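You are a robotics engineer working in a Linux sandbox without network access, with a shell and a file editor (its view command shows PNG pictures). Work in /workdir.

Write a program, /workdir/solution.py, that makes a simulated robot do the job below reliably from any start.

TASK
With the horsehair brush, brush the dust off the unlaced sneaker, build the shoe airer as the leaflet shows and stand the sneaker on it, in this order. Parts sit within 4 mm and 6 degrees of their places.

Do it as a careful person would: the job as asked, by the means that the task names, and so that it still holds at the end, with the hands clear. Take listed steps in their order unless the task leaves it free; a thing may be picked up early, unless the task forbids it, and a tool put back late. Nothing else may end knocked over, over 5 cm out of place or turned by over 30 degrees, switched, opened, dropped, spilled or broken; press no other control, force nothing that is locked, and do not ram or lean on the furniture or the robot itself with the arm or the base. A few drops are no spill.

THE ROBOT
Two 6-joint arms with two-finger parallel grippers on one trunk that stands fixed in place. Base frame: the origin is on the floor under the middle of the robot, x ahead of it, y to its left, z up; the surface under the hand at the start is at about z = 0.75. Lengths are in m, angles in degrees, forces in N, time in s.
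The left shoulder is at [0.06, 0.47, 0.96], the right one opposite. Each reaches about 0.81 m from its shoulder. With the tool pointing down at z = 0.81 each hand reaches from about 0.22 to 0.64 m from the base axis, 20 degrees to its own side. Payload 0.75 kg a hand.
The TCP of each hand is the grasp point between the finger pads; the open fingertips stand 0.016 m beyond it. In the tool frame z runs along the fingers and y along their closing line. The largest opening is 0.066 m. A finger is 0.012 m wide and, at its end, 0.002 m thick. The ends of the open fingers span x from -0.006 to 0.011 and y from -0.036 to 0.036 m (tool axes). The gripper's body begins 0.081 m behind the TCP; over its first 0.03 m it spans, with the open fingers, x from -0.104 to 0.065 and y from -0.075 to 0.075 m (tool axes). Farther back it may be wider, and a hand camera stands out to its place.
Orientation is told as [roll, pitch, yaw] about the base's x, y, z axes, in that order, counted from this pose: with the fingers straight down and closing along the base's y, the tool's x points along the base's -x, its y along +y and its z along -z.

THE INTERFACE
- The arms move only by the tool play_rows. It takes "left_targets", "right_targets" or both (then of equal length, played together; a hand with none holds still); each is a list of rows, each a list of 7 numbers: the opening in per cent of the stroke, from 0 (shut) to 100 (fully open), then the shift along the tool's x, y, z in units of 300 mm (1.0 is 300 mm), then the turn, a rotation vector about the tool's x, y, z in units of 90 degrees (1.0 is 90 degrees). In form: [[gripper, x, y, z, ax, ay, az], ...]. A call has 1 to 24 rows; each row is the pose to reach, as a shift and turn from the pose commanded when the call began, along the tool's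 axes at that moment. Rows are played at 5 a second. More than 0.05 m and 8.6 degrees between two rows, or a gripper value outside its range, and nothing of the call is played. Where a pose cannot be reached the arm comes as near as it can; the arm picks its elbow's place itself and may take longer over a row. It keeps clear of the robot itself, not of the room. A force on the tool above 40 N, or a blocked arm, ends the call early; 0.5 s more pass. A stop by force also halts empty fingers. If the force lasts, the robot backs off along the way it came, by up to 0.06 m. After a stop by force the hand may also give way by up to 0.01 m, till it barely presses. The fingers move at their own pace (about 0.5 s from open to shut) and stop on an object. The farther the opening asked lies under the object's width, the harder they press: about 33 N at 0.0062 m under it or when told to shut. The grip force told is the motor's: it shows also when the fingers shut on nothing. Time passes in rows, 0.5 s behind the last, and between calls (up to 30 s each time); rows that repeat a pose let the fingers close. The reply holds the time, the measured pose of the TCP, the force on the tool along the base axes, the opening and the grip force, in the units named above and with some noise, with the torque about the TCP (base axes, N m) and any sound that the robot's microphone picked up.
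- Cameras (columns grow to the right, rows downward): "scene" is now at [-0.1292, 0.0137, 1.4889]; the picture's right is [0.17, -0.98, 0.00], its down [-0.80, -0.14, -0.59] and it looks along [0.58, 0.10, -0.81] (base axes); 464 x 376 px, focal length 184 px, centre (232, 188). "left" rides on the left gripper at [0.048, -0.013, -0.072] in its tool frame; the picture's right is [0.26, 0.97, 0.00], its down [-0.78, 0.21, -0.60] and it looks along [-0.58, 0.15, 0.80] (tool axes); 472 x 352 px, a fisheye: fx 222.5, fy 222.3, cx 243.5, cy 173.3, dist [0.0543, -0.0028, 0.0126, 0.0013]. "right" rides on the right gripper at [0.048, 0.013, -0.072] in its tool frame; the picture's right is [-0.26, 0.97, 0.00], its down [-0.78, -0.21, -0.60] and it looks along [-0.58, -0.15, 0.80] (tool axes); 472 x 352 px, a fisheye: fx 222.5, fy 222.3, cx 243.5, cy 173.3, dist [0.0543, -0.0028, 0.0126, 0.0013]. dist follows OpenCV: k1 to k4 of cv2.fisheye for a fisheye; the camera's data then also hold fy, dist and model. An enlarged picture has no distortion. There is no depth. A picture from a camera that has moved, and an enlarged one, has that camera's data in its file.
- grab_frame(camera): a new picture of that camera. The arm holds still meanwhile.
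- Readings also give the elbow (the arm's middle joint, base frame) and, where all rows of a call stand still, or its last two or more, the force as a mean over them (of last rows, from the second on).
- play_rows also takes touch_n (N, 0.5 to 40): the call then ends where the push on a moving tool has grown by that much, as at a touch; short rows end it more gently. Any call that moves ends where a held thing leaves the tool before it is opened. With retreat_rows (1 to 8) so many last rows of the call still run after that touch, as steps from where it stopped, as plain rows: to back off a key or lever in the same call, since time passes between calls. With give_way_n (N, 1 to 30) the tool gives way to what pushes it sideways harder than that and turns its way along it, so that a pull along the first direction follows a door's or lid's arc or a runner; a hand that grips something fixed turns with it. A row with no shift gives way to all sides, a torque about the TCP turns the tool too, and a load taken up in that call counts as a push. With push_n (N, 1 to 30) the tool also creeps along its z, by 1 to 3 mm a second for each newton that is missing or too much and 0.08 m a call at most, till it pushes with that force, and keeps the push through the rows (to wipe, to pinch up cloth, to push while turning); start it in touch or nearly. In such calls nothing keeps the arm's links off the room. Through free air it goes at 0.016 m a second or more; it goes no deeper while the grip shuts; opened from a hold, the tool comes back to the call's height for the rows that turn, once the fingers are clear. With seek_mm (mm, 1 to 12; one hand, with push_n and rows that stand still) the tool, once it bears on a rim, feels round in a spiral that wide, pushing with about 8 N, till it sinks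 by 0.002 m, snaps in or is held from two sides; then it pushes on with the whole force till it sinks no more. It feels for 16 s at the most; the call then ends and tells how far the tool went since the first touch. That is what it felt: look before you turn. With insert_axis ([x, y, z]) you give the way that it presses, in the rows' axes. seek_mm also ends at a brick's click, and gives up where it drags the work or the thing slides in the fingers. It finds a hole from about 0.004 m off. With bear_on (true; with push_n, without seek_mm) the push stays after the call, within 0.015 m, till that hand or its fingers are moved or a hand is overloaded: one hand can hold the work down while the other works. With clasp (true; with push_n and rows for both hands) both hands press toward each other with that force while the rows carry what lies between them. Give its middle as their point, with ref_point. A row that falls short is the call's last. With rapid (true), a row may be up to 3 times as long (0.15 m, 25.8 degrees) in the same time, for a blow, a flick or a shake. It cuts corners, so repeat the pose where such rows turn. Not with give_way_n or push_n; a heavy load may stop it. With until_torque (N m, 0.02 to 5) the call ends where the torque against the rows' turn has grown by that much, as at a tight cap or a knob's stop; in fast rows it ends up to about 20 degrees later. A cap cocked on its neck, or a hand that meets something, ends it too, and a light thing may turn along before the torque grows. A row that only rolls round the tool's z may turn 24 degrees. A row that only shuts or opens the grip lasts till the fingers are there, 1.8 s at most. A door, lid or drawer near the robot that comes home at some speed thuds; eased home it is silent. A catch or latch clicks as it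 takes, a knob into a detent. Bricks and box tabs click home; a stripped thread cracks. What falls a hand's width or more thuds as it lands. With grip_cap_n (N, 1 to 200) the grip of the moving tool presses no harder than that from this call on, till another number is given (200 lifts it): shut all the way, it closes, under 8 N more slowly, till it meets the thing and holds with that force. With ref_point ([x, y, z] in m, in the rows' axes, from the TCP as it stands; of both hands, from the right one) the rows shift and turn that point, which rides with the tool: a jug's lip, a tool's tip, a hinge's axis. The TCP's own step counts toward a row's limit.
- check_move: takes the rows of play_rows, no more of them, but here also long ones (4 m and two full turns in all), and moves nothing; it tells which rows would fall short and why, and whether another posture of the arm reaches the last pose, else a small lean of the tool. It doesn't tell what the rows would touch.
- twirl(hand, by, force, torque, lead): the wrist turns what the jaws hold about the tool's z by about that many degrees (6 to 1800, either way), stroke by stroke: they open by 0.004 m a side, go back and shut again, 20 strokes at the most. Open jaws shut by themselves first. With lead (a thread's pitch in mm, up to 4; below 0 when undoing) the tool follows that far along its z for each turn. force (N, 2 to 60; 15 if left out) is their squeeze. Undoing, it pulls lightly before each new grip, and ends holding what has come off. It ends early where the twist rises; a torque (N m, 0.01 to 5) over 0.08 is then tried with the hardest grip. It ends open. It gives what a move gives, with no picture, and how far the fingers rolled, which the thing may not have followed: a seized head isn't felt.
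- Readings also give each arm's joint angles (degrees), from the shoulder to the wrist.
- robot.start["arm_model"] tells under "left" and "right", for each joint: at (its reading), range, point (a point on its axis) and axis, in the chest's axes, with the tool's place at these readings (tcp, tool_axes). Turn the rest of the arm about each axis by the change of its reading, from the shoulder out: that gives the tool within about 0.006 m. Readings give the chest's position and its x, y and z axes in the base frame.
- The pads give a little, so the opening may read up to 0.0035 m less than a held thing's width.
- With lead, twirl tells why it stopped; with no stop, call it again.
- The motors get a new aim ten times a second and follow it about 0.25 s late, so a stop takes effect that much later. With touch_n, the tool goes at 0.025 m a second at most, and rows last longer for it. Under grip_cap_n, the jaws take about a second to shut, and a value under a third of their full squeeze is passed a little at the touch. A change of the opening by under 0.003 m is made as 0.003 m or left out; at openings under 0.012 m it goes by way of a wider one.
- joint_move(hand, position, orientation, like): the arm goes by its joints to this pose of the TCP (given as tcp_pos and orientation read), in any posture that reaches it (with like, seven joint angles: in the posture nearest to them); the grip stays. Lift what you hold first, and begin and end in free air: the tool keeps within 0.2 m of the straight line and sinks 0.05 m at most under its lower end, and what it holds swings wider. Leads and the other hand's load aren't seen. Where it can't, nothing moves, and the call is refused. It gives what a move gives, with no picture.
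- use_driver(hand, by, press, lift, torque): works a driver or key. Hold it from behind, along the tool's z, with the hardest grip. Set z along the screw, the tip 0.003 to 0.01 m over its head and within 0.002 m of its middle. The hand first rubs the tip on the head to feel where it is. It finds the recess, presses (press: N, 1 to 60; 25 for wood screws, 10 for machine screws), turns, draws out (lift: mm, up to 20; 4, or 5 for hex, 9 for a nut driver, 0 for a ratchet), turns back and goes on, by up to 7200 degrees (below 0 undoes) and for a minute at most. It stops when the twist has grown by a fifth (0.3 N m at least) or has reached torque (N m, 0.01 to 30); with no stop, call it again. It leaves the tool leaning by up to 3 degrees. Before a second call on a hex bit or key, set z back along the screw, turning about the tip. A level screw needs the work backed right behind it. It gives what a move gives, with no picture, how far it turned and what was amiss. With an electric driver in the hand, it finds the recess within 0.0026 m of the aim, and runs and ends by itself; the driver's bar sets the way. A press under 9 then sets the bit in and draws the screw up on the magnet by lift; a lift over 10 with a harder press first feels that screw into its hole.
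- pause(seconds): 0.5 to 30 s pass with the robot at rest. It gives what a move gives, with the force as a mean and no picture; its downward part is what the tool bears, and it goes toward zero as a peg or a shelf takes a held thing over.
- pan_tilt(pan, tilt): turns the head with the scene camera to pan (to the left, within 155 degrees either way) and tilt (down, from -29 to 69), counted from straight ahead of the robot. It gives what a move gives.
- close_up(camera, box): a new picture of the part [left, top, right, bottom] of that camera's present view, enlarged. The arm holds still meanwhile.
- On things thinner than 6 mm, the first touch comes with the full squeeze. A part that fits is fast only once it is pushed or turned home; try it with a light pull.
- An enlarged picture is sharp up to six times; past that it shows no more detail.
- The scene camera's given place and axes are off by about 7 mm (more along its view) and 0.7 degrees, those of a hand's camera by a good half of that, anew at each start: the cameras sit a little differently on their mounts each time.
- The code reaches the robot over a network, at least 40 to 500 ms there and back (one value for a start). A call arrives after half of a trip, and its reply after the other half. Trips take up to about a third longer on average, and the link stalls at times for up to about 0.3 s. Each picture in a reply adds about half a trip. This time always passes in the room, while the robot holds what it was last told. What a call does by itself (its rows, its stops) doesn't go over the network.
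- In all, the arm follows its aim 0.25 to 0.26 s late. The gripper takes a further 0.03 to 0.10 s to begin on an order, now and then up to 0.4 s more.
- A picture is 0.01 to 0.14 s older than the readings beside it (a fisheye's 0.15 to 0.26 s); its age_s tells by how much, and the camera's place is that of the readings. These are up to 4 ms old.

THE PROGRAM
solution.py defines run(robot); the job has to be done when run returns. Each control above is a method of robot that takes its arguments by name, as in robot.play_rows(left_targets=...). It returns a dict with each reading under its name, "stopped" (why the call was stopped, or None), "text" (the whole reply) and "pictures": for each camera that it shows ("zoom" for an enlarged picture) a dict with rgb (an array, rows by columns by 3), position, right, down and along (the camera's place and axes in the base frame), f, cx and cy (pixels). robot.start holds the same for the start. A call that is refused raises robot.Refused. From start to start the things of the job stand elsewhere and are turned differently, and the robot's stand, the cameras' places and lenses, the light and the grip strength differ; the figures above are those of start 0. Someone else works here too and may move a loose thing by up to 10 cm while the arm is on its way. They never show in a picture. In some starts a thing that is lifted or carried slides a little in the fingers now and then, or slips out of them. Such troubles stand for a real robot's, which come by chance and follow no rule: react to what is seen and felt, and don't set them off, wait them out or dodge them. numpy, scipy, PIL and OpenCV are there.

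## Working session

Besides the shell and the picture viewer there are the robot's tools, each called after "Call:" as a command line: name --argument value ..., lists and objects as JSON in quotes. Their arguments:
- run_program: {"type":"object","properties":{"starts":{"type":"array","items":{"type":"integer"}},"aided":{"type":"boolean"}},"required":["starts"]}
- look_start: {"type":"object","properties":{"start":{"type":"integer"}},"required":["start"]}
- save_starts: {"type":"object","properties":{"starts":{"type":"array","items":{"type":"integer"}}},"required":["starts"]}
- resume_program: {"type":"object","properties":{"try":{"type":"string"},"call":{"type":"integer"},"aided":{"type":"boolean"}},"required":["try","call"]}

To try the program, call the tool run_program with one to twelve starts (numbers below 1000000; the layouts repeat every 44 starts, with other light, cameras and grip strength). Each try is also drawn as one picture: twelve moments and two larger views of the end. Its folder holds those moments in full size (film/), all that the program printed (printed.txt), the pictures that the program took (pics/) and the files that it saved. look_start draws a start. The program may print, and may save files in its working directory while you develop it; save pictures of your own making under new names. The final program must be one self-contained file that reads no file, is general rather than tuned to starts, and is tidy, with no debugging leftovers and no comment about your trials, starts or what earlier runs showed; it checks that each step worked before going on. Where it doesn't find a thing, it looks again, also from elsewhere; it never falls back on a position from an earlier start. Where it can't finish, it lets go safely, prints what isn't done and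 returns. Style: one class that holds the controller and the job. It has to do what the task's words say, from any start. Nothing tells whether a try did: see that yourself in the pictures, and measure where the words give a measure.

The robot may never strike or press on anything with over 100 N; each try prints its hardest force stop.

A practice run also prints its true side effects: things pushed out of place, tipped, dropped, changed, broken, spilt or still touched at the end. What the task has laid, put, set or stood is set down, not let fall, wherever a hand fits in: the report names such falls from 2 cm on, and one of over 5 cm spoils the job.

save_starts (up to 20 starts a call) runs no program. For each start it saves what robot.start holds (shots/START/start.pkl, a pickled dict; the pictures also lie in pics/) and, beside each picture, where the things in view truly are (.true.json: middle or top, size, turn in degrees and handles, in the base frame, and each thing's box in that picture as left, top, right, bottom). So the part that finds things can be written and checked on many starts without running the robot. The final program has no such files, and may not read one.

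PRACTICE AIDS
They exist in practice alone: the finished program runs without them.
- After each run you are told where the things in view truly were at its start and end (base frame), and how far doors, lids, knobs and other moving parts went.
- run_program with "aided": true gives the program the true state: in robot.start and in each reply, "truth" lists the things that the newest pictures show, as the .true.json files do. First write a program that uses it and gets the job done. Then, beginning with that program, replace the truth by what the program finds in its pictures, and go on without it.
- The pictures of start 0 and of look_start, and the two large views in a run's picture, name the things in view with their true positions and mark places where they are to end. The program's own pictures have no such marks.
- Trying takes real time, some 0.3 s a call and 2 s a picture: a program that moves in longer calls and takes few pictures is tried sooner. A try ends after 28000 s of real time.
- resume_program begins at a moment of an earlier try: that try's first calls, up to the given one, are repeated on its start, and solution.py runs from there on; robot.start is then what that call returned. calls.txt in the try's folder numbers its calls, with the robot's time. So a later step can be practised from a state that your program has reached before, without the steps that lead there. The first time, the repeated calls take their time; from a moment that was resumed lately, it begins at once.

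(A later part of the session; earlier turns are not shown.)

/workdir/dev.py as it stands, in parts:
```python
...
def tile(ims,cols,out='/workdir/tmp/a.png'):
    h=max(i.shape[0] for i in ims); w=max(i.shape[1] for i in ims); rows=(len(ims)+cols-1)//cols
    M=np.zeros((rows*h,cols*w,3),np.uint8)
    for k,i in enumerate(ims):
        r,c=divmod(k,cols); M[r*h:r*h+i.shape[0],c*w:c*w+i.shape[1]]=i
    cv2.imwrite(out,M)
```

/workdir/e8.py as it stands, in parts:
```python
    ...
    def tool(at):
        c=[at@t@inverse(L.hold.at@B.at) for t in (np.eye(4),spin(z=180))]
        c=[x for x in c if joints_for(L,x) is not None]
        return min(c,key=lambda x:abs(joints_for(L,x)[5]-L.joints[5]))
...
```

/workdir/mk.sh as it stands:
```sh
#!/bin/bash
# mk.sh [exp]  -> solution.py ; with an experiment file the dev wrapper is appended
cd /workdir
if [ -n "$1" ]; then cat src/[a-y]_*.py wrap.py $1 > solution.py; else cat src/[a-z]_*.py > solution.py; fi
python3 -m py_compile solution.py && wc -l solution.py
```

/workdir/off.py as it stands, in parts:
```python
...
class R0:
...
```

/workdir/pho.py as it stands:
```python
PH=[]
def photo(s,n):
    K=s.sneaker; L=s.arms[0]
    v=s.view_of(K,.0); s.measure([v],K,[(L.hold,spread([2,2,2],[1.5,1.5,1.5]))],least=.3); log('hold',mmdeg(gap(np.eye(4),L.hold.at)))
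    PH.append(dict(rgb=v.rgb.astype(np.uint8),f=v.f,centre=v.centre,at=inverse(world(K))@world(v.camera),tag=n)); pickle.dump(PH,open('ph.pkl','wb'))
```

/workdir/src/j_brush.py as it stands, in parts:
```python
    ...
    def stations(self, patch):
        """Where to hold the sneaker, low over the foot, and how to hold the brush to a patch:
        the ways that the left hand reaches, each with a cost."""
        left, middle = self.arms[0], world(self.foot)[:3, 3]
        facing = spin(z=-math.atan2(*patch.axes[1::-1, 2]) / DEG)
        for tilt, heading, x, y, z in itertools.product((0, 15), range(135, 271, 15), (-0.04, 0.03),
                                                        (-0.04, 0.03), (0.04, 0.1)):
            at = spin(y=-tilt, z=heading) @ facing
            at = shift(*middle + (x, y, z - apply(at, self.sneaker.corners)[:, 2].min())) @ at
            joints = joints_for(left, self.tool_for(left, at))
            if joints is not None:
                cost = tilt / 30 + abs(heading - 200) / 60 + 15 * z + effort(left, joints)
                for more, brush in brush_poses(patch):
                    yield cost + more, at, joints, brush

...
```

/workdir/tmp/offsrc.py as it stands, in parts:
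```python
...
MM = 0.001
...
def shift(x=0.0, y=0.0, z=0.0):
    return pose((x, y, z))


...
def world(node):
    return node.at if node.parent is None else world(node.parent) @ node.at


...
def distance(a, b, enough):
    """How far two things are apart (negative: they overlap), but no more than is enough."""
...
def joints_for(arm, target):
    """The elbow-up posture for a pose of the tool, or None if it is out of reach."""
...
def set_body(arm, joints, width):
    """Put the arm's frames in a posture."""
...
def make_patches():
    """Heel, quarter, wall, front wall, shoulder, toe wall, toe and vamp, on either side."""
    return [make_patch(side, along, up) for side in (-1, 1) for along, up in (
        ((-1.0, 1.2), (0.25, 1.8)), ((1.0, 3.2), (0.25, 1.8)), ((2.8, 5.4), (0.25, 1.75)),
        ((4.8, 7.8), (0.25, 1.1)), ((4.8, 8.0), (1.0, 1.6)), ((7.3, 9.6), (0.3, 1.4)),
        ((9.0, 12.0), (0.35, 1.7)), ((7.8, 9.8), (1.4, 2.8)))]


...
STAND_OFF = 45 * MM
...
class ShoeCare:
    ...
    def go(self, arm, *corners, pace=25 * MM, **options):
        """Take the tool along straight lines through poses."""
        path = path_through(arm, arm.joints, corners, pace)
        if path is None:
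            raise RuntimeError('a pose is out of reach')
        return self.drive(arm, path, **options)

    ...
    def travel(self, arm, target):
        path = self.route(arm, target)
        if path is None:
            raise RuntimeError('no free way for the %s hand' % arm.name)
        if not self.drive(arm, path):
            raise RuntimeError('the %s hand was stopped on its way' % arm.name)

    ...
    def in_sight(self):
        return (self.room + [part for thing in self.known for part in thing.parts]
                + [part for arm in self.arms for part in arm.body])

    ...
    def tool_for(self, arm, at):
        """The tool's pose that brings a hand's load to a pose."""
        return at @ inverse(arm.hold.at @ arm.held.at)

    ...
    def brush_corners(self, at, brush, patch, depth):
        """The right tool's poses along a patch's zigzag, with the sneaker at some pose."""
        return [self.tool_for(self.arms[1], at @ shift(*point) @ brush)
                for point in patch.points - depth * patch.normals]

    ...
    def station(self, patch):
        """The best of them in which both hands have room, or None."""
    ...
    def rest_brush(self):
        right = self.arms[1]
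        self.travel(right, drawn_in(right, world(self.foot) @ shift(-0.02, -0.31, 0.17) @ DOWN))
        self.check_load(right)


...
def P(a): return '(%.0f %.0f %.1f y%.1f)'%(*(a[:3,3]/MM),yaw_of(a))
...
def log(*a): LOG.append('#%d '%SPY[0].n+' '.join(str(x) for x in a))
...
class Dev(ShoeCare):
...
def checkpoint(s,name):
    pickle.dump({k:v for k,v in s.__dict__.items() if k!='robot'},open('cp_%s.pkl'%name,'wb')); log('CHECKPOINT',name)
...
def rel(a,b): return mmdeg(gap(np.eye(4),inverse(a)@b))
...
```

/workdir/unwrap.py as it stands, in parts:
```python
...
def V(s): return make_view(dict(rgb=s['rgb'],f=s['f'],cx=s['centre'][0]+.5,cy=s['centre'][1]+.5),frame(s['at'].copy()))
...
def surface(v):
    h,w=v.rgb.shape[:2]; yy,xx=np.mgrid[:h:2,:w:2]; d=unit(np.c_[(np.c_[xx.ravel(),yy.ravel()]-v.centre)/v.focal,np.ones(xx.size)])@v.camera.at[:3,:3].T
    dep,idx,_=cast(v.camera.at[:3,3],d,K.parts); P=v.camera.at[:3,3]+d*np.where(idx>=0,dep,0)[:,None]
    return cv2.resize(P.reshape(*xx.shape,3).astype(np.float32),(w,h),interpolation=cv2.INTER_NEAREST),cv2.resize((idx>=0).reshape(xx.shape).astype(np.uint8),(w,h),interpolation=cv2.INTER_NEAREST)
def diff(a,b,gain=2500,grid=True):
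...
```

View /workdir/tmp/a.png

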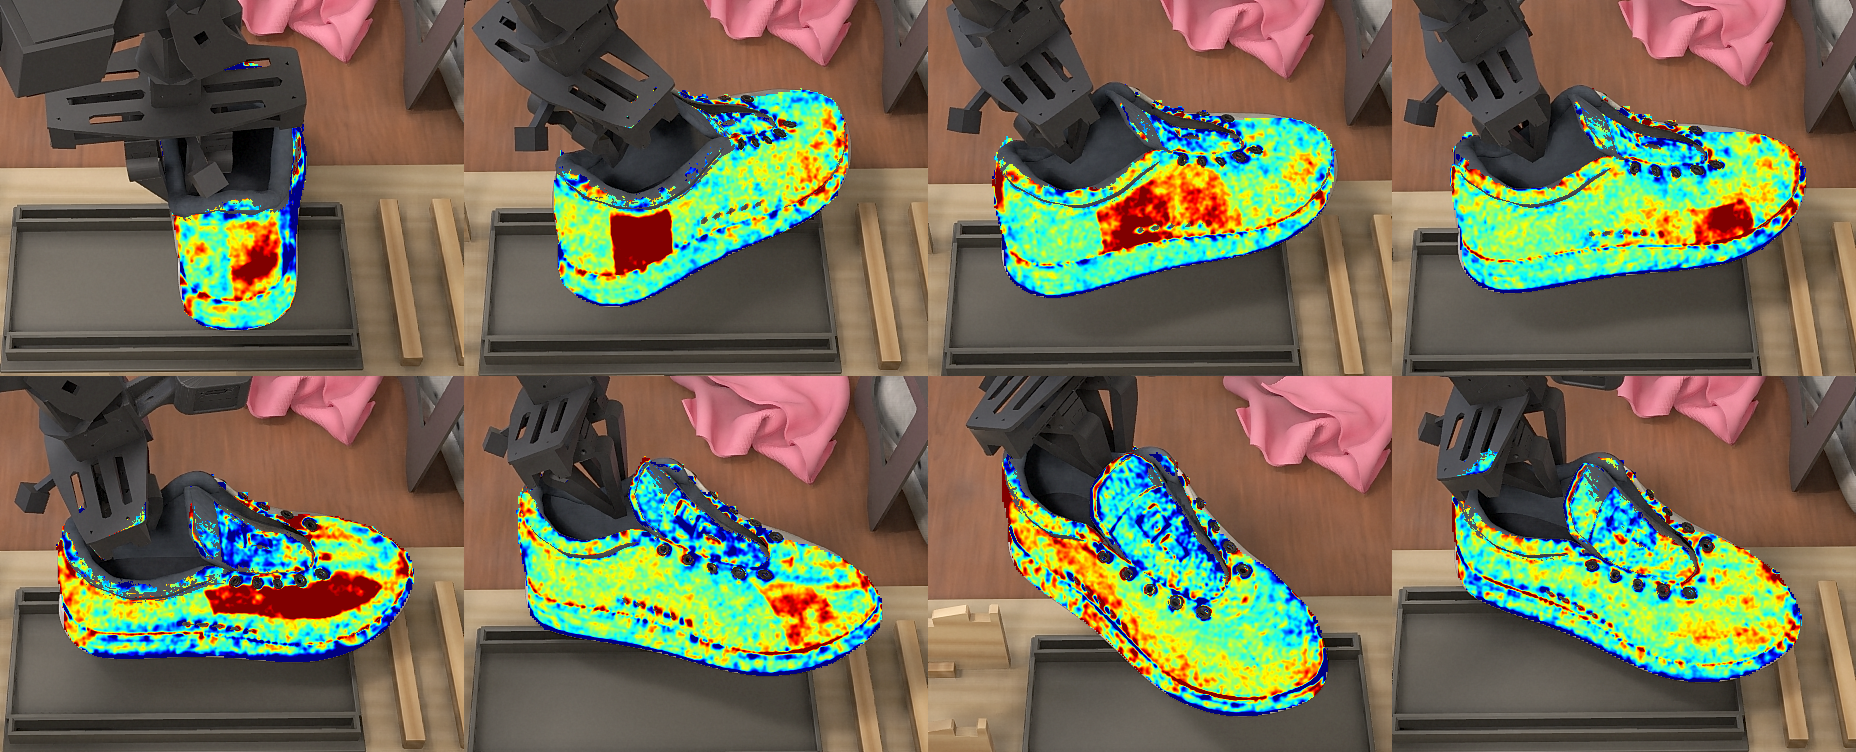

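```bash
cd /workdir && cat > e12x.py <<'EOF'
RESUME='/workdir/runs/022_start3/cp_both.pkl'
def rub(s,patch,brush,depth):
    right, at = s.arms[1], world(s.sneaker)
    away = shift(*STAND_OFF * at[:3, :3] @ patch.axes[:, 2])
    s.travel(right, away @ s.brush_corners(at, brush, patch, 0)[0])
    corners = s.brush_corners(at, brush, patch, depth)
    s.go(right, *corners, *corners[::-1], away @ corners[0], pace=18 * MM)
    s.rest_brush()
def brace(s,at,patch):
    L=s.arms[0]; t=s.tool_for(L,at); back=shift(*(-.015*at[:3,:3]@patch.axes[:,2]-(0,0,.010)))
    s.travel(L,back@t); s.go(L,t,pace=6*MM)
def experiment(s,T):
    L,R=s.arms; K=s.sneaker; B=s.brush
    ps=[p for p in make_patches() if p.side==-s.side]; sts=[]
    for k,patch in enumerate(ps):
        at,brush=s.station(patch); sts.append((at,brush)); brace(s,at,patch); photo(s,'%d all before'%k)
    for k,(patch,(at,brush)) in enumerate(zip(ps,sts)):
        brace(s,at,patch); photo(s,'%d r0'%k)
        for r,d in enumerate((.007,.009,.011)):
            l0=L.tool.at; rub(s,patch,brush,d); log('left moved',k,r,rel(l0,L.tool.at)); photo(s,'%d r%d'%(k,r+1))
    for k,(patch,(at,brush)) in enumerate(zip(ps,sts)):
        brace(s,at,patch); photo(s,'%d all after'%k)
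    checkpoint(s,'side1')
EOF
cat pho.py e12x.py > e12.py && ./mk.sh e12.py
```

```text
1320 solution.py
```

Call:
resume_program --try "022_start3" --call 63 --aided true

```text
start 3: the program ran to its end; ended at 188 s after 22 calls; force stops 0; side effects: sneaker is still touched; picture: runs/023_start3/film.png
truly, at the start (base frame, m): horsehair brush middle [0.49, -0.107, 0.771], turned -72.0 degrees; unlaced sneaker middle [0.524, 0.118, 0.814], turned -86.0 degrees; notched airer side middle [0.265, 0.26, 0.794], turned -90.0 degrees; notched airer side middle [0.365, 0.26, 0.794], turned -90.0 degrees; heel stop middle [0.315, -0.4, 0.777], turned -90.0 degrees; airer slat middle [0.315, -0.357, 0.763], turned -90.0 degrees; airer slat middle [0.304, -0.314, 0.763], turned -94.0 degrees; airer slat middle [0.315, -0.271, 0.763], turned -90.0 degrees; airer slat middle [0.315, -0.228, 0.763], turned -90.0 degrees; airer slat middle [0.315, -0.185, 0.763], turned -90.0 degrees; airer foot middle [0.315, -0.015, 0.765], turned -90.0 degrees; airer parts board middle [0.315, -0.015, 0.759], turned -90.0 degrees; shoe stacker middle [0.591, -0.295, 0.824], turned -92.0 degrees; laced sneaker middle [0.582, -0.293, 0.805], turned 6.0 degrees; tin lid middle [0.53, -0.485, 0.767], turned -80.0 degrees; polish tin middle [0.53, -0.485, 0.759], turned -80.0 degrees
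truly, at the end (base frame, m): horsehair brush middle [0.29, -0.326, 0.905], turned 180.0 degrees; unlaced sneaker middle [0.348, 0.016, 0.913], turned -128.0 degrees; notched airer side middle [0.265, 0.26, 0.794], turned -90.0 degrees; notched airer side middle [0.365, 0.26, 0.794], turned -90.0 degrees; heel stop middle [0.315, -0.4, 0.777], turned -90.0 degrees; airer slat middle [0.315, -0.357, 0.763], turned -90.0 degrees; airer slat middle [0.304, -0.314, 0.763], turned -94.0 degrees; airer slat middle [0.315, -0.271, 0.763], turned -90.0 degrees; airer slat middle [0.315, -0.228, 0.763], turned -90.0 degrees; airer slat middle [0.315, -0.185, 0.763], turned -90.0 degrees; airer foot middle [0.315, -0.015, 0.765], turned -90.0 degrees; airer parts board middle [0.315, -0.015, 0.759], turned -90.0 degrees; shoe stacker middle [0.591, -0.295, 0.824], turned -92.0 degrees; laced sneaker middle [0.582, -0.293, 0.805], turned 6.0 degrees; tin lid middle [0.53, -0.485, 0.767], turned -80.0 degrees; leaflet middle [0.31, -0.64, 0.883], turned -90.0 degrees
truly, parts that move: small spray bottle trigger turns from 0 (shut) to 20 (open) degrees: -0 at the start, -0 to -0 on the way, -0 at the end
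Traceback (most recent call last):
  File "solution.py", line 1289, in run
    try: experiment(s,truth(robot.start))
         ~~~~~~~~~~^^^^^^^^^^^^^^^^^^^^^^
  File "solution.py", line 1313, in experiment
    at,brush=s.station(patch); sts.append((at,brush)); brace(s,at,patch); photo(s,'%d all before'%k)
                                                       ~~~~~^^^^^^^^^^^^
  File "solution.py", line 1308, in brace
    s.travel(L,back@t); s.go(L,t,pace=6*MM)
    ~~~~~~~~^^^^^^^^^^
  File "solution.py", line 908, in travel
    raise RuntimeError('no free way for the %s hand' % arm.name)
RuntimeError: no free way for the left hand
```

```bash
cd /workdir && tail -12 runs/023_start3/dev.txt | cut -c1-200 | head -5; cat > ld.py <<'EOF'
from off import *
def load(run,name='end'):
    s=Dev.__new__(Dev); s.__dict__.update(pickle.load(open(f'/workdir/runs/{run}/cp_{name}.pkl','rb'))); r=R0(); SPY[0]=r; s.robot=r; return s
def who(s,arm,joints,width=None,spared=()):
    set_body(arm,joints,width or arm.width); load=arm.held.parts if arm.held else []; mv=arm.body+[arm.pod]+load
    nm=lambda p: getattr(p,'name',None) or getattr(p.parent,'name',None) or [k for k,v in globals().items() if v is p.shape or (isinstance(v,list) and any(x is p.shape for x in v))] or str((p.shape.bounds/MM).round().tolist())
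    r=sorted([(round(distance(p,o,.03)/MM,1),str(nm(p)),str(nm(o))) for o in s.in_sight() if o not in mv for p in mv if not (o in spared and p in arm.fingers+load)])[:3]
    set_body(arm,arm.joints,arm.width); return r
EOF
cat > tmp/q.py <<'EOF'
from ld import *
s=load('023_start3'); L,R=s.arms
p=[p for p in make_patches() if p.side==-s.side][7]
at,brush=s.station(p); print(P(at))
t=s.tool_for(L,at); back=shift(*(-.015*at[:3,:3]@p.axes[:,2]-(0,0,.010)))
print(back[:3,3], who(s,L,joints_for(L,back@t)), who(s,L,joints_for(L,t)))
EOF
./py tmp/q.py
```

```text
         ~~~~~~~~~~^^^^^^^^^^^^^^^^^^^^^^
  File "solution.py", line 1313, in experiment
    at,brush=s.station(patch); sts.append((at,brush)); brace(s,at,patch); photo(s,'%d all before'%k)
                                                       ~~~~~^^^^^^^^^^^^
  File "solution.py", line 1308, in brace
(342 -61 795.0 y-111.1)
[ 0.01  0.   -0.02] [(np.float64(-0.7), 'sneaker', 'foot'), (np.float64(9.6), 'sneaker', 'slat'), (np.float64(14.9), 'sneaker', 'board')] [(np.float64(18.5), 'sneaker', 'foot'), (np.float64(27.0), 'sneaker', 'slat'), (30.0, '[[-104.0, -75.0, -225.0], [32.0, 75.0, -74.0]]', '[[-104.0, -75.0, -225.0], [32.0, 75.0, -74.0]]')]
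```

```bash
cd /workdir && sed -i 's/(-0.04, 0.03), (0.04, 0.1)):/(-0.04, 0.03), (0.045, 0.1)):/' src/j_brush.py && sed -i 's/back=shift(\*(-.015\*at\[:3,:3\]@patch.axes\[:,2\]-(0,0,.010)))/back=shift(*-.012*unit(at[:3,:3]@patch.axes[:,2]+(0,0,.6)))/' e12x.py && grep -n "back=" e12x.py && cat pho.py e12x.py > e12.py && ./mk.sh e12.py
```

```text
10:    L=s.arms[0]; t=s.tool_for(L,at); back=shift(*-.012*unit(at[:3,:3]@patch.axes[:,2]+(0,0,.6)))
1320 solution.py
```

Call:
resume_program --try "022_start3" --call 63 --aided true

```text
start 3: the program ran to its end; ended at 1072 s after 267 calls; force stops 0; side effects: sneaker is still touched; picture: runs/024_start3/film.png
truly, at the start (base frame, m): horsehair brush middle [0.49, -0.107, 0.771], turned -72.0 degrees; unlaced sneaker middle [0.524, 0.118, 0.814], turned -86.0 degrees; notched airer side middle [0.265, 0.26, 0.794], turned -90.0 degrees; notched airer side middle [0.365, 0.26, 0.794], turned -90.0 degrees; heel stop middle [0.315, -0.4, 0.777], turned -90.0 degrees; airer slat middle [0.315, -0.357, 0.763], turned -90.0 degrees; airer slat middle [0.304, -0.314, 0.763], turned -94.0 degrees; airer slat middle [0.315, -0.271, 0.763], turned -90.0 degrees; airer slat middle [0.315, -0.228, 0.763], turned -90.0 degrees; airer slat middle [0.315, -0.185, 0.763], turned -90.0 degrees; airer foot middle [0.315, -0.015, 0.765], turned -90.0 degrees; airer parts board middle [0.315, -0.015, 0.759], turned -90.0 degrees; shoe stacker middle [0.591, -0.295, 0.824], turned -92.0 degrees; laced sneaker middle [0.582, -0.293, 0.805], turned 6.0 degrees; tin lid middle [0.53, -0.485, 0.767], turned -80.0 degrees; polish tin middle [0.53, -0.485, 0.759], turned -80.0 degrees
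truly, at the end (base frame, m): horsehair brush middle [0.293, -0.326, 0.91], turned -180.0 degrees; unlaced sneaker middle [0.349, -0.051, 0.855], turned -111.0 degrees; notched airer side middle [0.265, 0.26, 0.794], turned -90.0 degrees; notched airer side middle [0.365, 0.26, 0.794], turned -90.0 degrees; heel stop middle [0.315, -0.4, 0.777], turned -90.0 degrees; airer slat middle [0.315, -0.357, 0.763], turned -90.0 degrees; airer slat middle [0.304, -0.314, 0.763], turned -94.0 degrees; airer slat middle [0.315, -0.271, 0.763], turned -90.0 degrees; airer slat middle [0.315, -0.228, 0.763], turned -90.0 degrees; airer slat middle [0.315, -0.185, 0.763], turned -90.0 degrees; airer foot middle [0.315, -0.015, 0.765], turned -90.0 degrees; airer parts board middle [0.315, -0.015, 0.759], turned -90.0 degrees; shoe stacker middle [0.591, -0.295, 0.824], turned -92.0 degrees; laced sneaker middle [0.582, -0.293, 0.805], turned 6.0 degrees; microfibre cloth middle [0.67, -0.147, 0.762], its own corners [[0.602, -0.201, 0.757], [0.682, -0.085, 0.768], [0.786, -0.124, 0.752], [0.646, -0.059, 0.768]], 44% lying open; tin lid middle [0.53, -0.485, 0.767], turned -80.0 degrees
```

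```bash
cd /workdir; grep -E "left moved|STOP|Error" $(./last)/dev.txt | cut -c1-120; grep hold $(./last)/dev.txt | cut -c1-60 | awk 'NR%4==0'
```

```text
#36 left moved 0 0 [-0.3 -0.8  0.5 -0.   0.1 -0.1]
#44 left moved 0 1 [ 0.8 -0.2  1.1 -0.1  0.   0.1]
#52 left moved 0 2 [ 0.1  0.2  0.8 -0.1  0.   0. ]
#63 left moved 1 0 [-4.5 -1.4 -7.9 -0.1 -0.8  0.1]
#71 left moved 1 1 [-0.5 -0.6 -2.1  0.1 -0.2  0.1]
#79 left moved 1 2 [-0.3 -0.4 -0.9 -0.  -0.1  0. ]
#93 left moved 2 0 [-0.3 -1.2 -6.7 -0.2 -0.4  0.2]
#104 left moved 2 1 [-1.1 -0.6 -2.1 -0.1 -0.2  0.2]
#115 left moved 2 2 [-0.3 -0.6 -0.2 -0.  -0.  -0. ]
#126 left moved 3 0 [-0.2 -1.2 -5.2 -0.2 -0.1  0. ]
#134 left moved 3 1 [-1.2 -0.4 -2.4 -0.1 -0.3  0.2]
#142 left moved 3 2 [-0.6 -0.4 -0.8 -0.  -0.1  0. ]
#152 left moved 4 0 [-0.9 -0.2 -4.9 -0.5  0.   0.3]
#159 left moved 4 1 [-1.6  0.6 -2.6 -0.2 -0.3  0.1]
#166 left moved 4 2 [-1.  -0.1 -1.3  0.1 -0.1 -0.2]
#177 left moved 5 0 [-2.1 -0.3 -4.9 -0.2 -0.2 -0. ]
#185 left moved 5 1 [-1.3  0.1 -2.5 -0.1 -0.2 -0. ]
#193 left moved 5 2 [-0.8 -0.1 -0.6 -0.  -0.1  0.2]
#204 left moved 6 0 [-1.6 -1.2 -4.7 -0.3  0.1  0.3]
#212 left moved 6 1 [-1.3  0.4 -2.7 -0.3  0.   0.2]
#220 left moved 6 2 [-0.9 -0.1 -1.4 -0.2  0.   0.1]
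#229 left moved 7 0 [-2.2  0.3 -5.1 -0.2 -0.1  0.4]
#235 left moved 7 1 [-2.3  0.6 -2.6 -0.3 -0.2  0.2]
#241 left moved 7 2 [-0.9  0.3 -1.3 -0.1 -0.1  0.1]
#13 hold [-0.4  2.6  1.7  5.  -0.   2. ]
#25 hold [-1.7  1.8 -0.7  4.8  0.2  2. ]
#53 hold [0.  2.7 2.4 5.9 1.1 1.2]
#80 hold [0.3 3.3 3.8 5.1 1.4 1.8]
#116 hold [-0.   4.1  4.2  5.6  1.8  2. ]
#143 hold [-0.2  3.3  3.3  5.   2.9  2.1]
#167 hold [-1.   0.6  0.7  3.2  7.3  3.4]
#194 hold [-2.8 -2.1 -4.1  3.6  8.1  2.9]
#221 hold [-3.2  1.6  1.6  5.2 14.   2.5]
#242 hold [-2.7  1.2  0.3  4.5 13.8  3.3]
#255 hold [-0.4  1.8  1.7  5.  13.9  2.7]
#267 hold [-2.9  1.3 -0.1  4.6 13.8  2.6]
```

```bash
cd /workdir && ls -ld --time-style=full-iso runs/006* runs/02[2-4]* | cut -c30-; cat > tmp/q.py <<'EOF'
from unwrap import *
PH=pickle.load(open('/workdir/runs/024_start3/ph.pkl','rb')); D={p['tag']:p for p in PH}
ims=[diff(D['%d all before'%k],D['%d all after'%k],gain=2000)[0] for k in range(8)]
tile(ims,4)
ims=[cv2.resize(diff(D['%d r%d'%(k,r)],D['%d r%d'%(k,r+1)],gain=2000)[0],None,fx=.52,fy=.52,interpolation=cv2.INTER_AREA) for r in range(3) for k in range(8)]
tile(ims,8,'/workdir/tmp/b.png')
EOF
./py tmp/q.py
```

```text
 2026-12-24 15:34:20.265167452 +0000 runs/006_start0
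 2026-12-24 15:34:20.341167448 +0000 runs/006_start12
 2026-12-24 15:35:05.829165406 +0000 runs/006_start17
 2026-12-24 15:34:21.333167404 +0000 runs/006_start4
 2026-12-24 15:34:21.257167407 +0000 runs/006_start8
 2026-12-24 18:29:33.148695330 +0000 runs/022_start3
 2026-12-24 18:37:48.008673106 +0000 runs/023_start3
 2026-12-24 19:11:50.352581387 +0000 runs/024_start3
```

View /workdir/tmp/a.png

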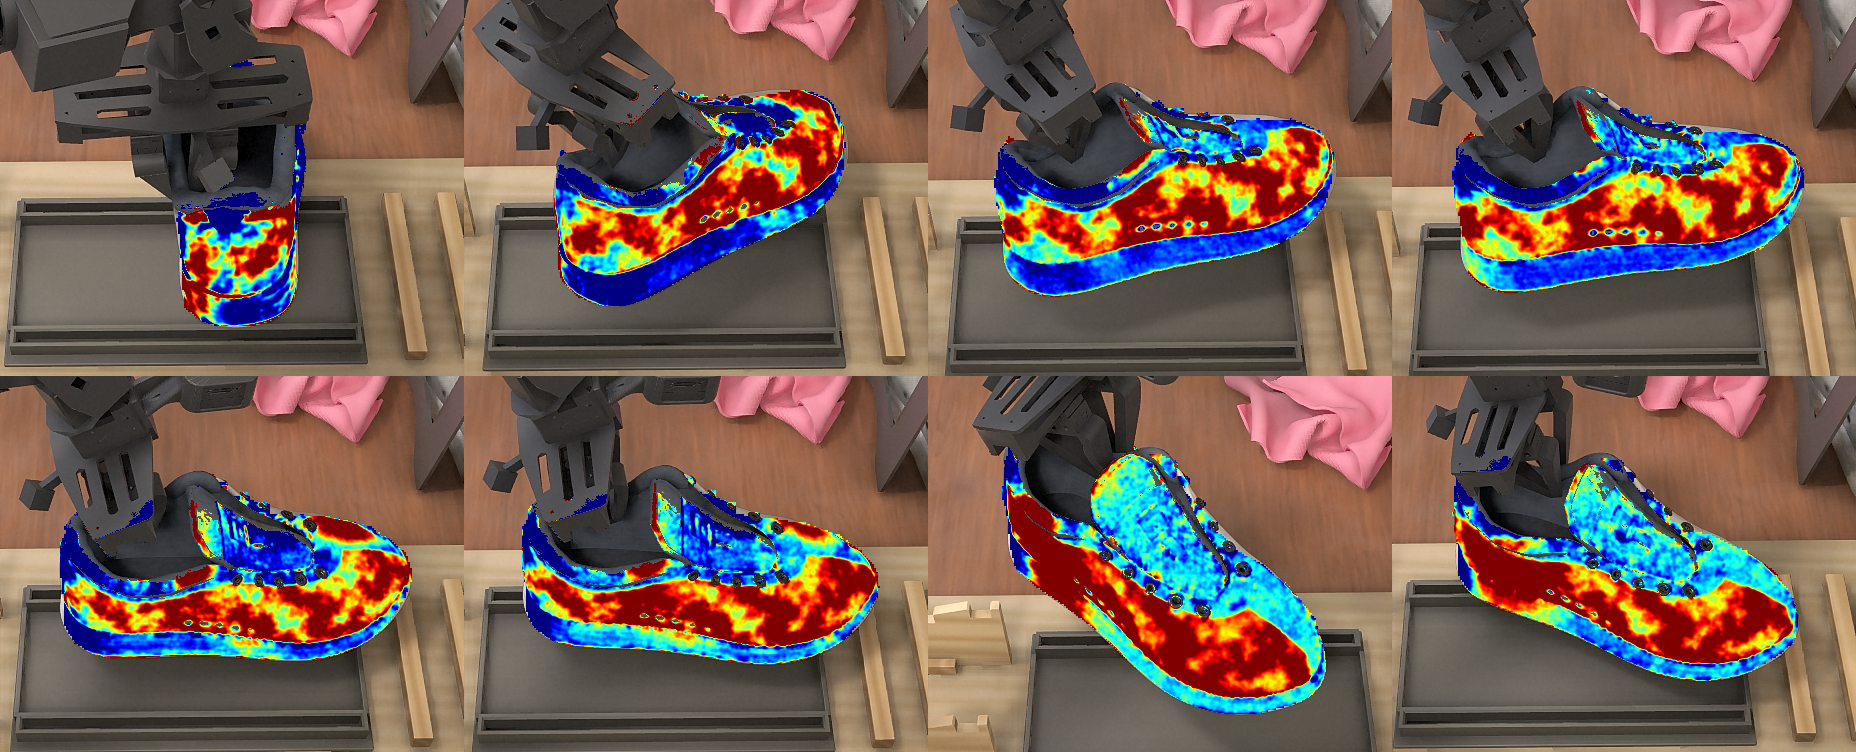

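View /workdir/tmp/b.png

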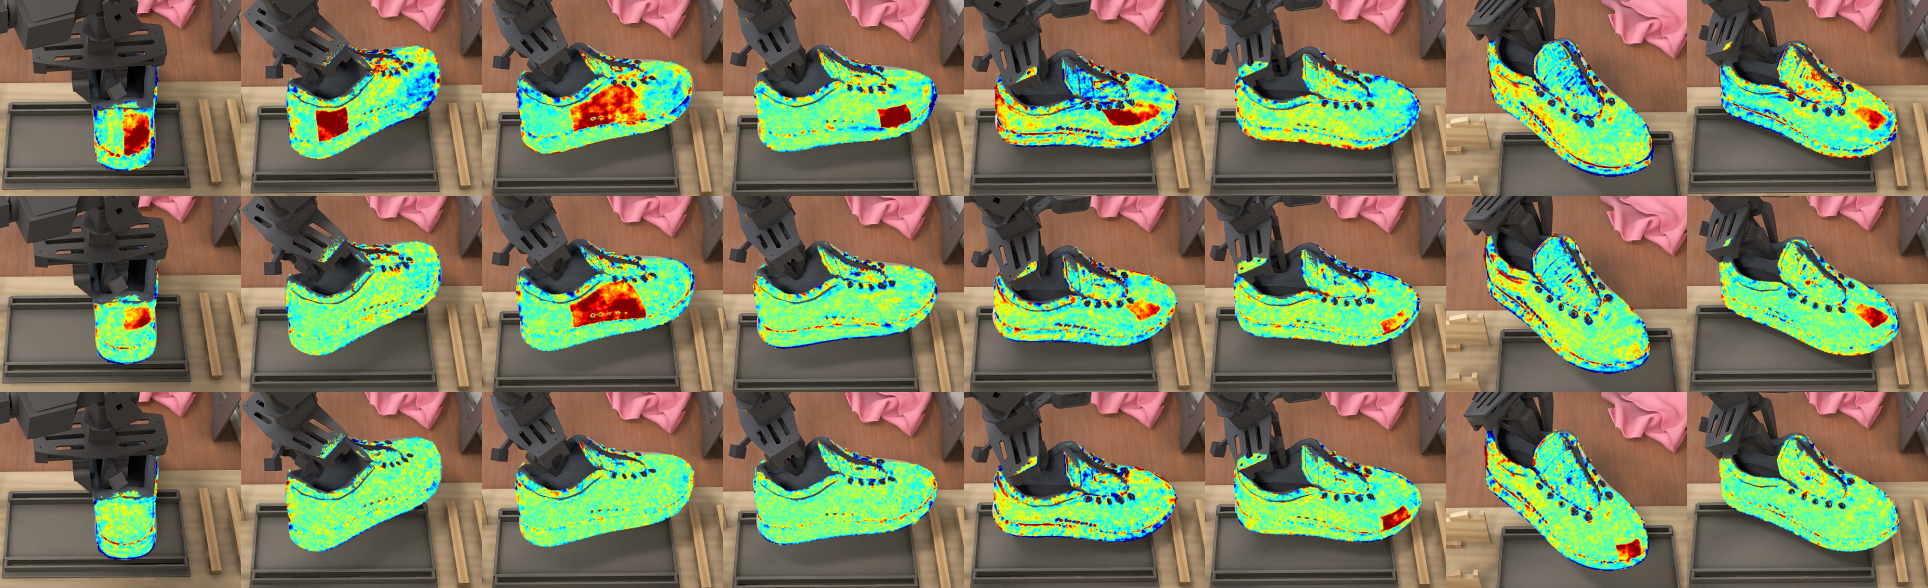

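```bash
cd /workdir && cat > tmp/q.py <<'EOF'
from unwrap import *
PH=pickle.load(open('/workdir/runs/024_start3/ph.pkl','rb')); D={p['tag']:p for p in PH}
def hue(p):
    v=V(p); P,m=surface(v); g=np.log(cv2.GaussianBlur(v.rgb,(0,0),1.5)+1); h=g[...,2]-g[...,0]
    im=cv2.applyColorMap(np.clip(128+(h+.235)*1500,0,255).astype(np.uint8),cv2.COLORMAP_JET); src=v.rgb[:,:,::-1].astype(np.uint8); im[m==0]=src[m==0]
    print(p['tag'],np.median(h[(m>0)&(v.rgb.mean(2)>120)]))
    return im
tile([hue(D['%d all %s'%(k,w)]) for w in ('before','after') for k in (0,2,4,6)],4)
EOF
./py tmp/q.py
```

```text
0 all before -0.1470995
2 all before -0.15995121
4 all before -0.16736507
6 all before -0.15619326
0 all after -0.13340783
2 all after -0.13671732
4 all after -0.14663506
6 all after -0.12411976
```

View /workdir/tmp/a.png

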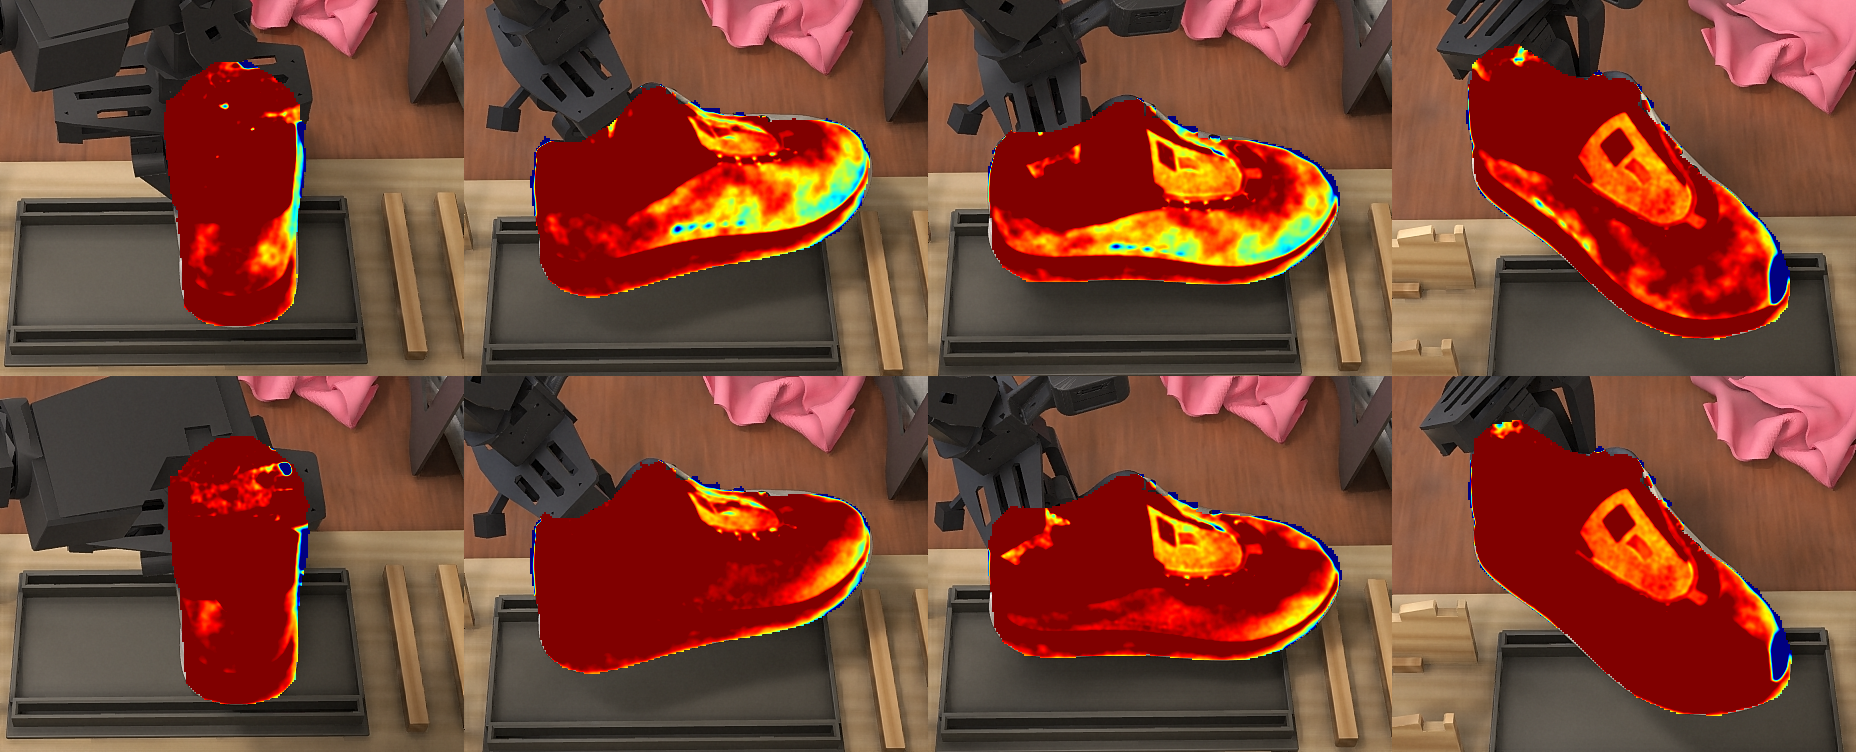

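```bash
cd /workdir
cat > tmp/q.py <<'EOF'
from dev import *
L=log('015_start6') if False else None
import os
d=[x for x in os.listdir('/workdir/runs') if x.startswith('015')]; print(d)
L=log(d[0])
seen=set()
for n,kw,r in L[::-1]:
    for x in r.get('truth') or []:
        if x['name'] not in seen: seen.add(x['name']); print({k:v for k,v in x.items() if k!='box'})
EOF
./py tmp/q.py | cut -c1-260; grep -n "slat" runs/015*/dev.txt | cut -c1-220 | tail -16; tail -12 runs/015*/dev.txt | cut -c1-200
```

```text
['015_start4']
{'name': 'horsehair brush', 'centre': [0.496, -0.023, 0.771], 'size': [0.108, 0.04, 0.043], 'yaw': -79.0, 'tilt': 0, 'foot_top_z': [0.75, 0.793]}
{'name': 'unlaced sneaker', 'centre': [0.571, 0.218, 0.814], 'size': [0.267, 0.107, 0.128], 'yaw': 58.0, 'tilt': 0, 'foot_top_z': [0.75, 0.878]}
{'name': 'notched airer side', 'centre': [0.258, 0.084, 0.798], 'size': [0.25, 0.008, 0.076], 'yaw': -90.0, 'tilt': 0, 'foot_top_z': [0.76, 0.836]}
{'name': 'heel stop', 'centre': [0.315, -0.3, 0.777], 'size': [0.015, 0.144, 0.042], 'yaw': -90.0, 'tilt': 0, 'foot_top_z': [0.756, 0.798]}
{'name': 'airer slat', 'centre': [0.315, -0.257, 0.763], 'size': [0.015, 0.144, 0.015], 'yaw': -90.0, 'tilt': 0, 'foot_top_z': [0.756, 0.771]}
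{'name': 'small spray bottle trigger', 'centre': [0.475, -0.515, 0.93], 'handles': [[0.468, -0.517, 0.925]], 'moves': 'turns', 'axis': [0.17, -0.98, 0.0], 'pivot': [0.479, -0.515, 0.953], 'now': -0.0, 'shut_open': [0.0, 20.0]}
{'name': 'leaflet', 'centre': [0.31, -0.54, 0.883], 'size': [0.42, 0.193, 0.265], 'yaw': -90.0, 'tilt': 0, 'foot_top_z': [0.75, 1.015]}
{'name': 'small spray bottle', 'centre': [0.505, -0.51, 0.862], 'size': [0.099, 0.052, 0.225], 'yaw': 10.0, 'tilt': 0, 'foot_top_z': [0.75, 0.975]}
{'name': 'shoe dryer switch', 'centre': [0.599, -0.685, 0.845], 'handles': [[0.594, -0.685, 0.856]], 'moves': 'turns', 'axis': [0.0, 1.0, 0.0], 'pivot': [0.601, -0.685, 0.845], 'now': -8.0, 'shut_open': [-8.0, 8.0]}
{'name': 'tin lid', 'centre': [0.53, -0.385, 0.767], 'size': [0.078, 0.077, 0.011], 'yaw': -80.0, 'tilt': 0, 'foot_top_z': [0.761, 0.772]}
{'name': 'airer foot', 'centre': [0.315, 0.085, 0.765], 'size': [0.27, 0.15, 0.018], 'yaw': -90.0, 'tilt': 0, 'foot_top_z': [0.756, 0.774]}
{'name': 'airer parts board', 'centre': [0.315, 0.085, 0.759], 'size': [0.81, 0.235, 0.018], 'yaw': -90.0, 'tilt': 0, 'foot_top_z': [0.75, 0.768]}
{'name': 'shoe stacker', 'centre': [0.591, -0.195, 0.824], 'size': [0.147, 0.235, 0.148], 'yaw': -92.0, 'tilt': 0, 'foot_top_z': [0.75, 0.898]}
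{'name': 'laced sneaker', 'centre': [0.582, -0.193, 0.805], 'size': [0.267, 0.107, 0.11], 'yaw': 6.0, 'tilt': 0, 'foot_top_z': [0.75, 0.86]}
{'name': 'microfibre cloth', 'centre': [0.67, -0.047, 0.762], 'corners': [[0.8, -0.106, 0.76], [0.792, -0.019, 0.762], [0.594, 0.028, 0.773], [0.55, -0.071, 0.755]], 'top_z': 0.789, 'own_corners': [[0.602, -0.101, 0.757], [0.682, 0.015, 0.768], [0.786, -0.024,
{'name': 'polish tin', 'centre': [0.53, -0.385, 0.759], 'size': [0.072, 0.072, 0.019], 'yaw': -80.0, 'tilt': 0, 'foot_top_z': [0.75, 0.769]}
{'name': 'shoelace', 'centre': [0.643, 0.534, 0.752], 'corners': [[0.758, 0.518, 0.752], [0.554, 0.601, 0.752], [0.5, 0.53, 0.752], [0.698, 0.463, 0.752]], 'top_z': 0.756}
2:#20 [('board', '(309 85 756.0 y0.1)'), ('foot', '(309 84 756.0 y0.1)'), ('side', '(258 359 756.0 y0.0)'), ('side', '(359 360 756.0 y0.1)'), ('slat', '(353 -89 756.0 y6.9)'), ('slat', '(309 -128 756.0 y0.1)'), ('slat', 
60:#121 measure slat OK 83/83 all 993/1069 (353 -89 756.0 y6.9)   slat[ 0.  -0.2  0.   0.   0.  -0. ] 0.2s
62:#123 measure slat OK 84/85 all 542/583 (354 -89 754.5 y7.1) tool [-8.3  1.9  4.5  2.5  1.3  0.1] slat[ 0.9 -0.  -1.5  0.4 -0.3  0.2] 0.3s
63:#125 measure slat OK 101/105 all 399/471 (354 -90 752.6 y7.2) tool [ 0.1 -0.1 -1.2 -0.1  0.1 -0. ] slat[ 0.2 -0.2 -1.8  0.7 -1.4  0.2] 0.2s
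64:#131 measure slat OK 134/177 all 1403/1516 (312 -25 865.3 y1.2) tool [ 0.7  0.4  0.4  0.1  0.1 -0.1] [-1.7 -0.4 -0.2  0.  -0.3 -0.6] foot[-0. -0.  0.  0.  0. -0.] 0.5s
65:#134 measure slat OK 118/158 all 1366/1469 (310 -26 845.9 y0.2) tool [ 0.   0.1 -0.1 -0.   0.  -0. ] [ 0.4 -0.1  0.4  0.   0.3  0.1] foot[ 0.  0.  0.  0.  0. -0.] 0.6s
67:#137 measure slat OK 118/152 all 1224/1370 (310 -26 823.3 y0.1) tool [-0.2  0.2  0.1  0.1  0.  -0. ] [ 0.1 -0.  -0.2 -0.1 -0.1 -0. ] foot[ 0.2  0.   0.   0.   0.  -0.1] 0.5s
69:#141 measure slat OK 85/85 all 1268/1366 (308 -26 821.8 y0.1)   slat[-1.7  0.1 -1.5  0.  -0.2 -0.1] foot[-0.1 -0.   0.   0.   0.   0.1] 0.4s
71:#142 measure slat OK 86/88 all 822/856 (309 -128 756.0 y0.1)   slat[-0.1 -0.1  0.   0.   0.   0. ] 0.2s
73:#144 measure slat OK 79/80 all 395/460 (309 -129 753.8 y0.0) tool [-1.1 -0.4 -0.3 -0.1 -0.1 -0. ] slat[-0.2 -0.2 -2.2  0.6 -0.5 -0.1] 0.2s
74:#146 measure slat OK 89/100 all 374/420 (310 -129 752.2 y0.5) tool [-0.7  0.3 -0.2  0.   0.   0.1] slat[ 1.5  0.1 -1.5  0.4 -1.3  0.5] 0.2s
75:#152 measure slat OK 136/167 all 1450/1578 (313 19 859.3 y0.8) tool [ 0.8  0.2  0.2 -0.2  0.2 -0.1] [-1.7 -0.8  0.6  0.  -0.2 -0.5] foot[-0.1 -0.1  0.   0.   0.  -0. ] 0.6s
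76:#155 measure slat OK 127/159 all 1411/1569 (311 16 837.1 y0.6) tool [ 0.8  0.8  1.9  0.2 -0.2 -0. ] [ 0.9 -0.2  0.9  0.1 -1.  -0.2] foot[ 0.  -0.1  0.   0.   0.   0. ] 0.6s
79:#158 measure slat OK 126/150 all 1300/1510 (311 19 816.5 y0.5) tool [-0.6 -0.4 -2.7 -0.3  0.  -0.1] [-1.9  0.1 -0.1  0.   0.4  0. ] foot[-0.   0.1  0.   0.   0.  -0. ] 0.5s
81:#162 measure slat OK 81/81 all 1287/1402 (308 18 814.3 y0.4)   slat[-2.6 -0.3 -2.2  0.  -0.7 -0.1] foot[0.  0.2 0.  0.  0.  0. ] 0.4s
#142 measure slat OK 86/88 all 822/856 (309 -128 756.0 y0.1)   slat[-0.1 -0.1  0.   0.   0.   0. ] 0.2s
#142 plan 6.691643701596523 right [ 4.2  0.  21.4  0.   0.   0. ]
#144 measure slat OK 79/80 all 395/460 (309 -129 753.8 y0.0) tool [-1.1 -0.4 -0.3 -0.1 -0.1 -0. ] slat[-0.2 -0.2 -2.2  0.6 -0.5 -0.1] 0.2s
#146 measure slat OK 89/100 all 374/420 (310 -129 752.2 y0.5) tool [-0.7  0.3 -0.2  0.   0.   0.1] slat[ 1.5  0.1 -1.5  0.4 -1.3  0.5] 0.2s
#152 measure slat OK 136/167 all 1450/1578 (313 19 859.3 y0.8) tool [ 0.8  0.2  0.2 -0.2  0.2 -0.1] [-1.7 -0.8  0.6  0.  -0.2 -0.5] foot[-0.1 -0.1  0.   0.   0.  -0. ] 0.6s
#155 measure slat OK 127/159 all 1411/1569 (311 16 837.1 y0.6) tool [ 0.8  0.8  1.9  0.2 -0.2 -0. ] [ 0.9 -0.2  0.9  0.1 -1.  -0.2] foot[ 0.  -0.1  0.   0.   0.   0. ] 0.6s
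#155   before [ 1.13  2.28 19.87] [ 1.1 -2.  18.2 -0.1 -1.3  0.2]
#156 STOP stopped in row 7 (right hand): the force on the tool changed by as much as was asked; the commanded pose now lies on the row's line, as far along as t
#158 measure slat OK 126/150 all 1300/1510 (311 19 816.5 y0.5) tool [-0.6 -0.4 -2.7 -0.3  0.  -0.1] [-1.9  0.1 -0.1  0.   0.4  0. ] foot[-0.   0.1  0.   0.   0.  -0. ] 0.5s
#158   after [1.42 1.09 2.93] [ 1.3  0.7 -2.3 -0.6  0.4  0.2] [ 0.   0.6 -0.4]
#162 measure slat OK 81/81 all 1287/1402 (308 18 814.3 y0.4)   slat[-2.6 -0.3 -2.2  0.  -0.7 -0.1] foot[0.  0.2 0.  0.  0.  0. ] 0.4s
#162 [-1.3  0.4 -4.5 -0.5 -0.3  0.1]
```

```bash
cd /workdir && ls runs/015_start4 | grep -E "m01(25|34|41)" ; cat > tmp/q.py <<'EOF'
import cv2,glob,numpy as np
f=lambda n: cv2.imread(glob.glob('/workdir/runs/015_start4/m%04d_*.jpg'%n)[0])
a,b,c=f(125),f(134),f(141)
print(a.shape,b.shape,c.shape)
top=b; bot=np.hstack([np.pad(a,((0,752-a.shape[0]),(0,0),(0,0))),c])
w=max(top.shape[1],bot.shape[1]); cv2.imwrite('/workdir/tmp/a.png',np.vstack([np.pad(x,((0,0),(0,w-x.shape[1]),(0,0))) for x in (top,bot)]))
EOF
./py tmp/q.py
```

```text
m0125_35.jpg
m0134_37.jpg
m0141_39.jpg
(704, 944, 3) (752, 1872, 3) (752, 928, 3)
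```

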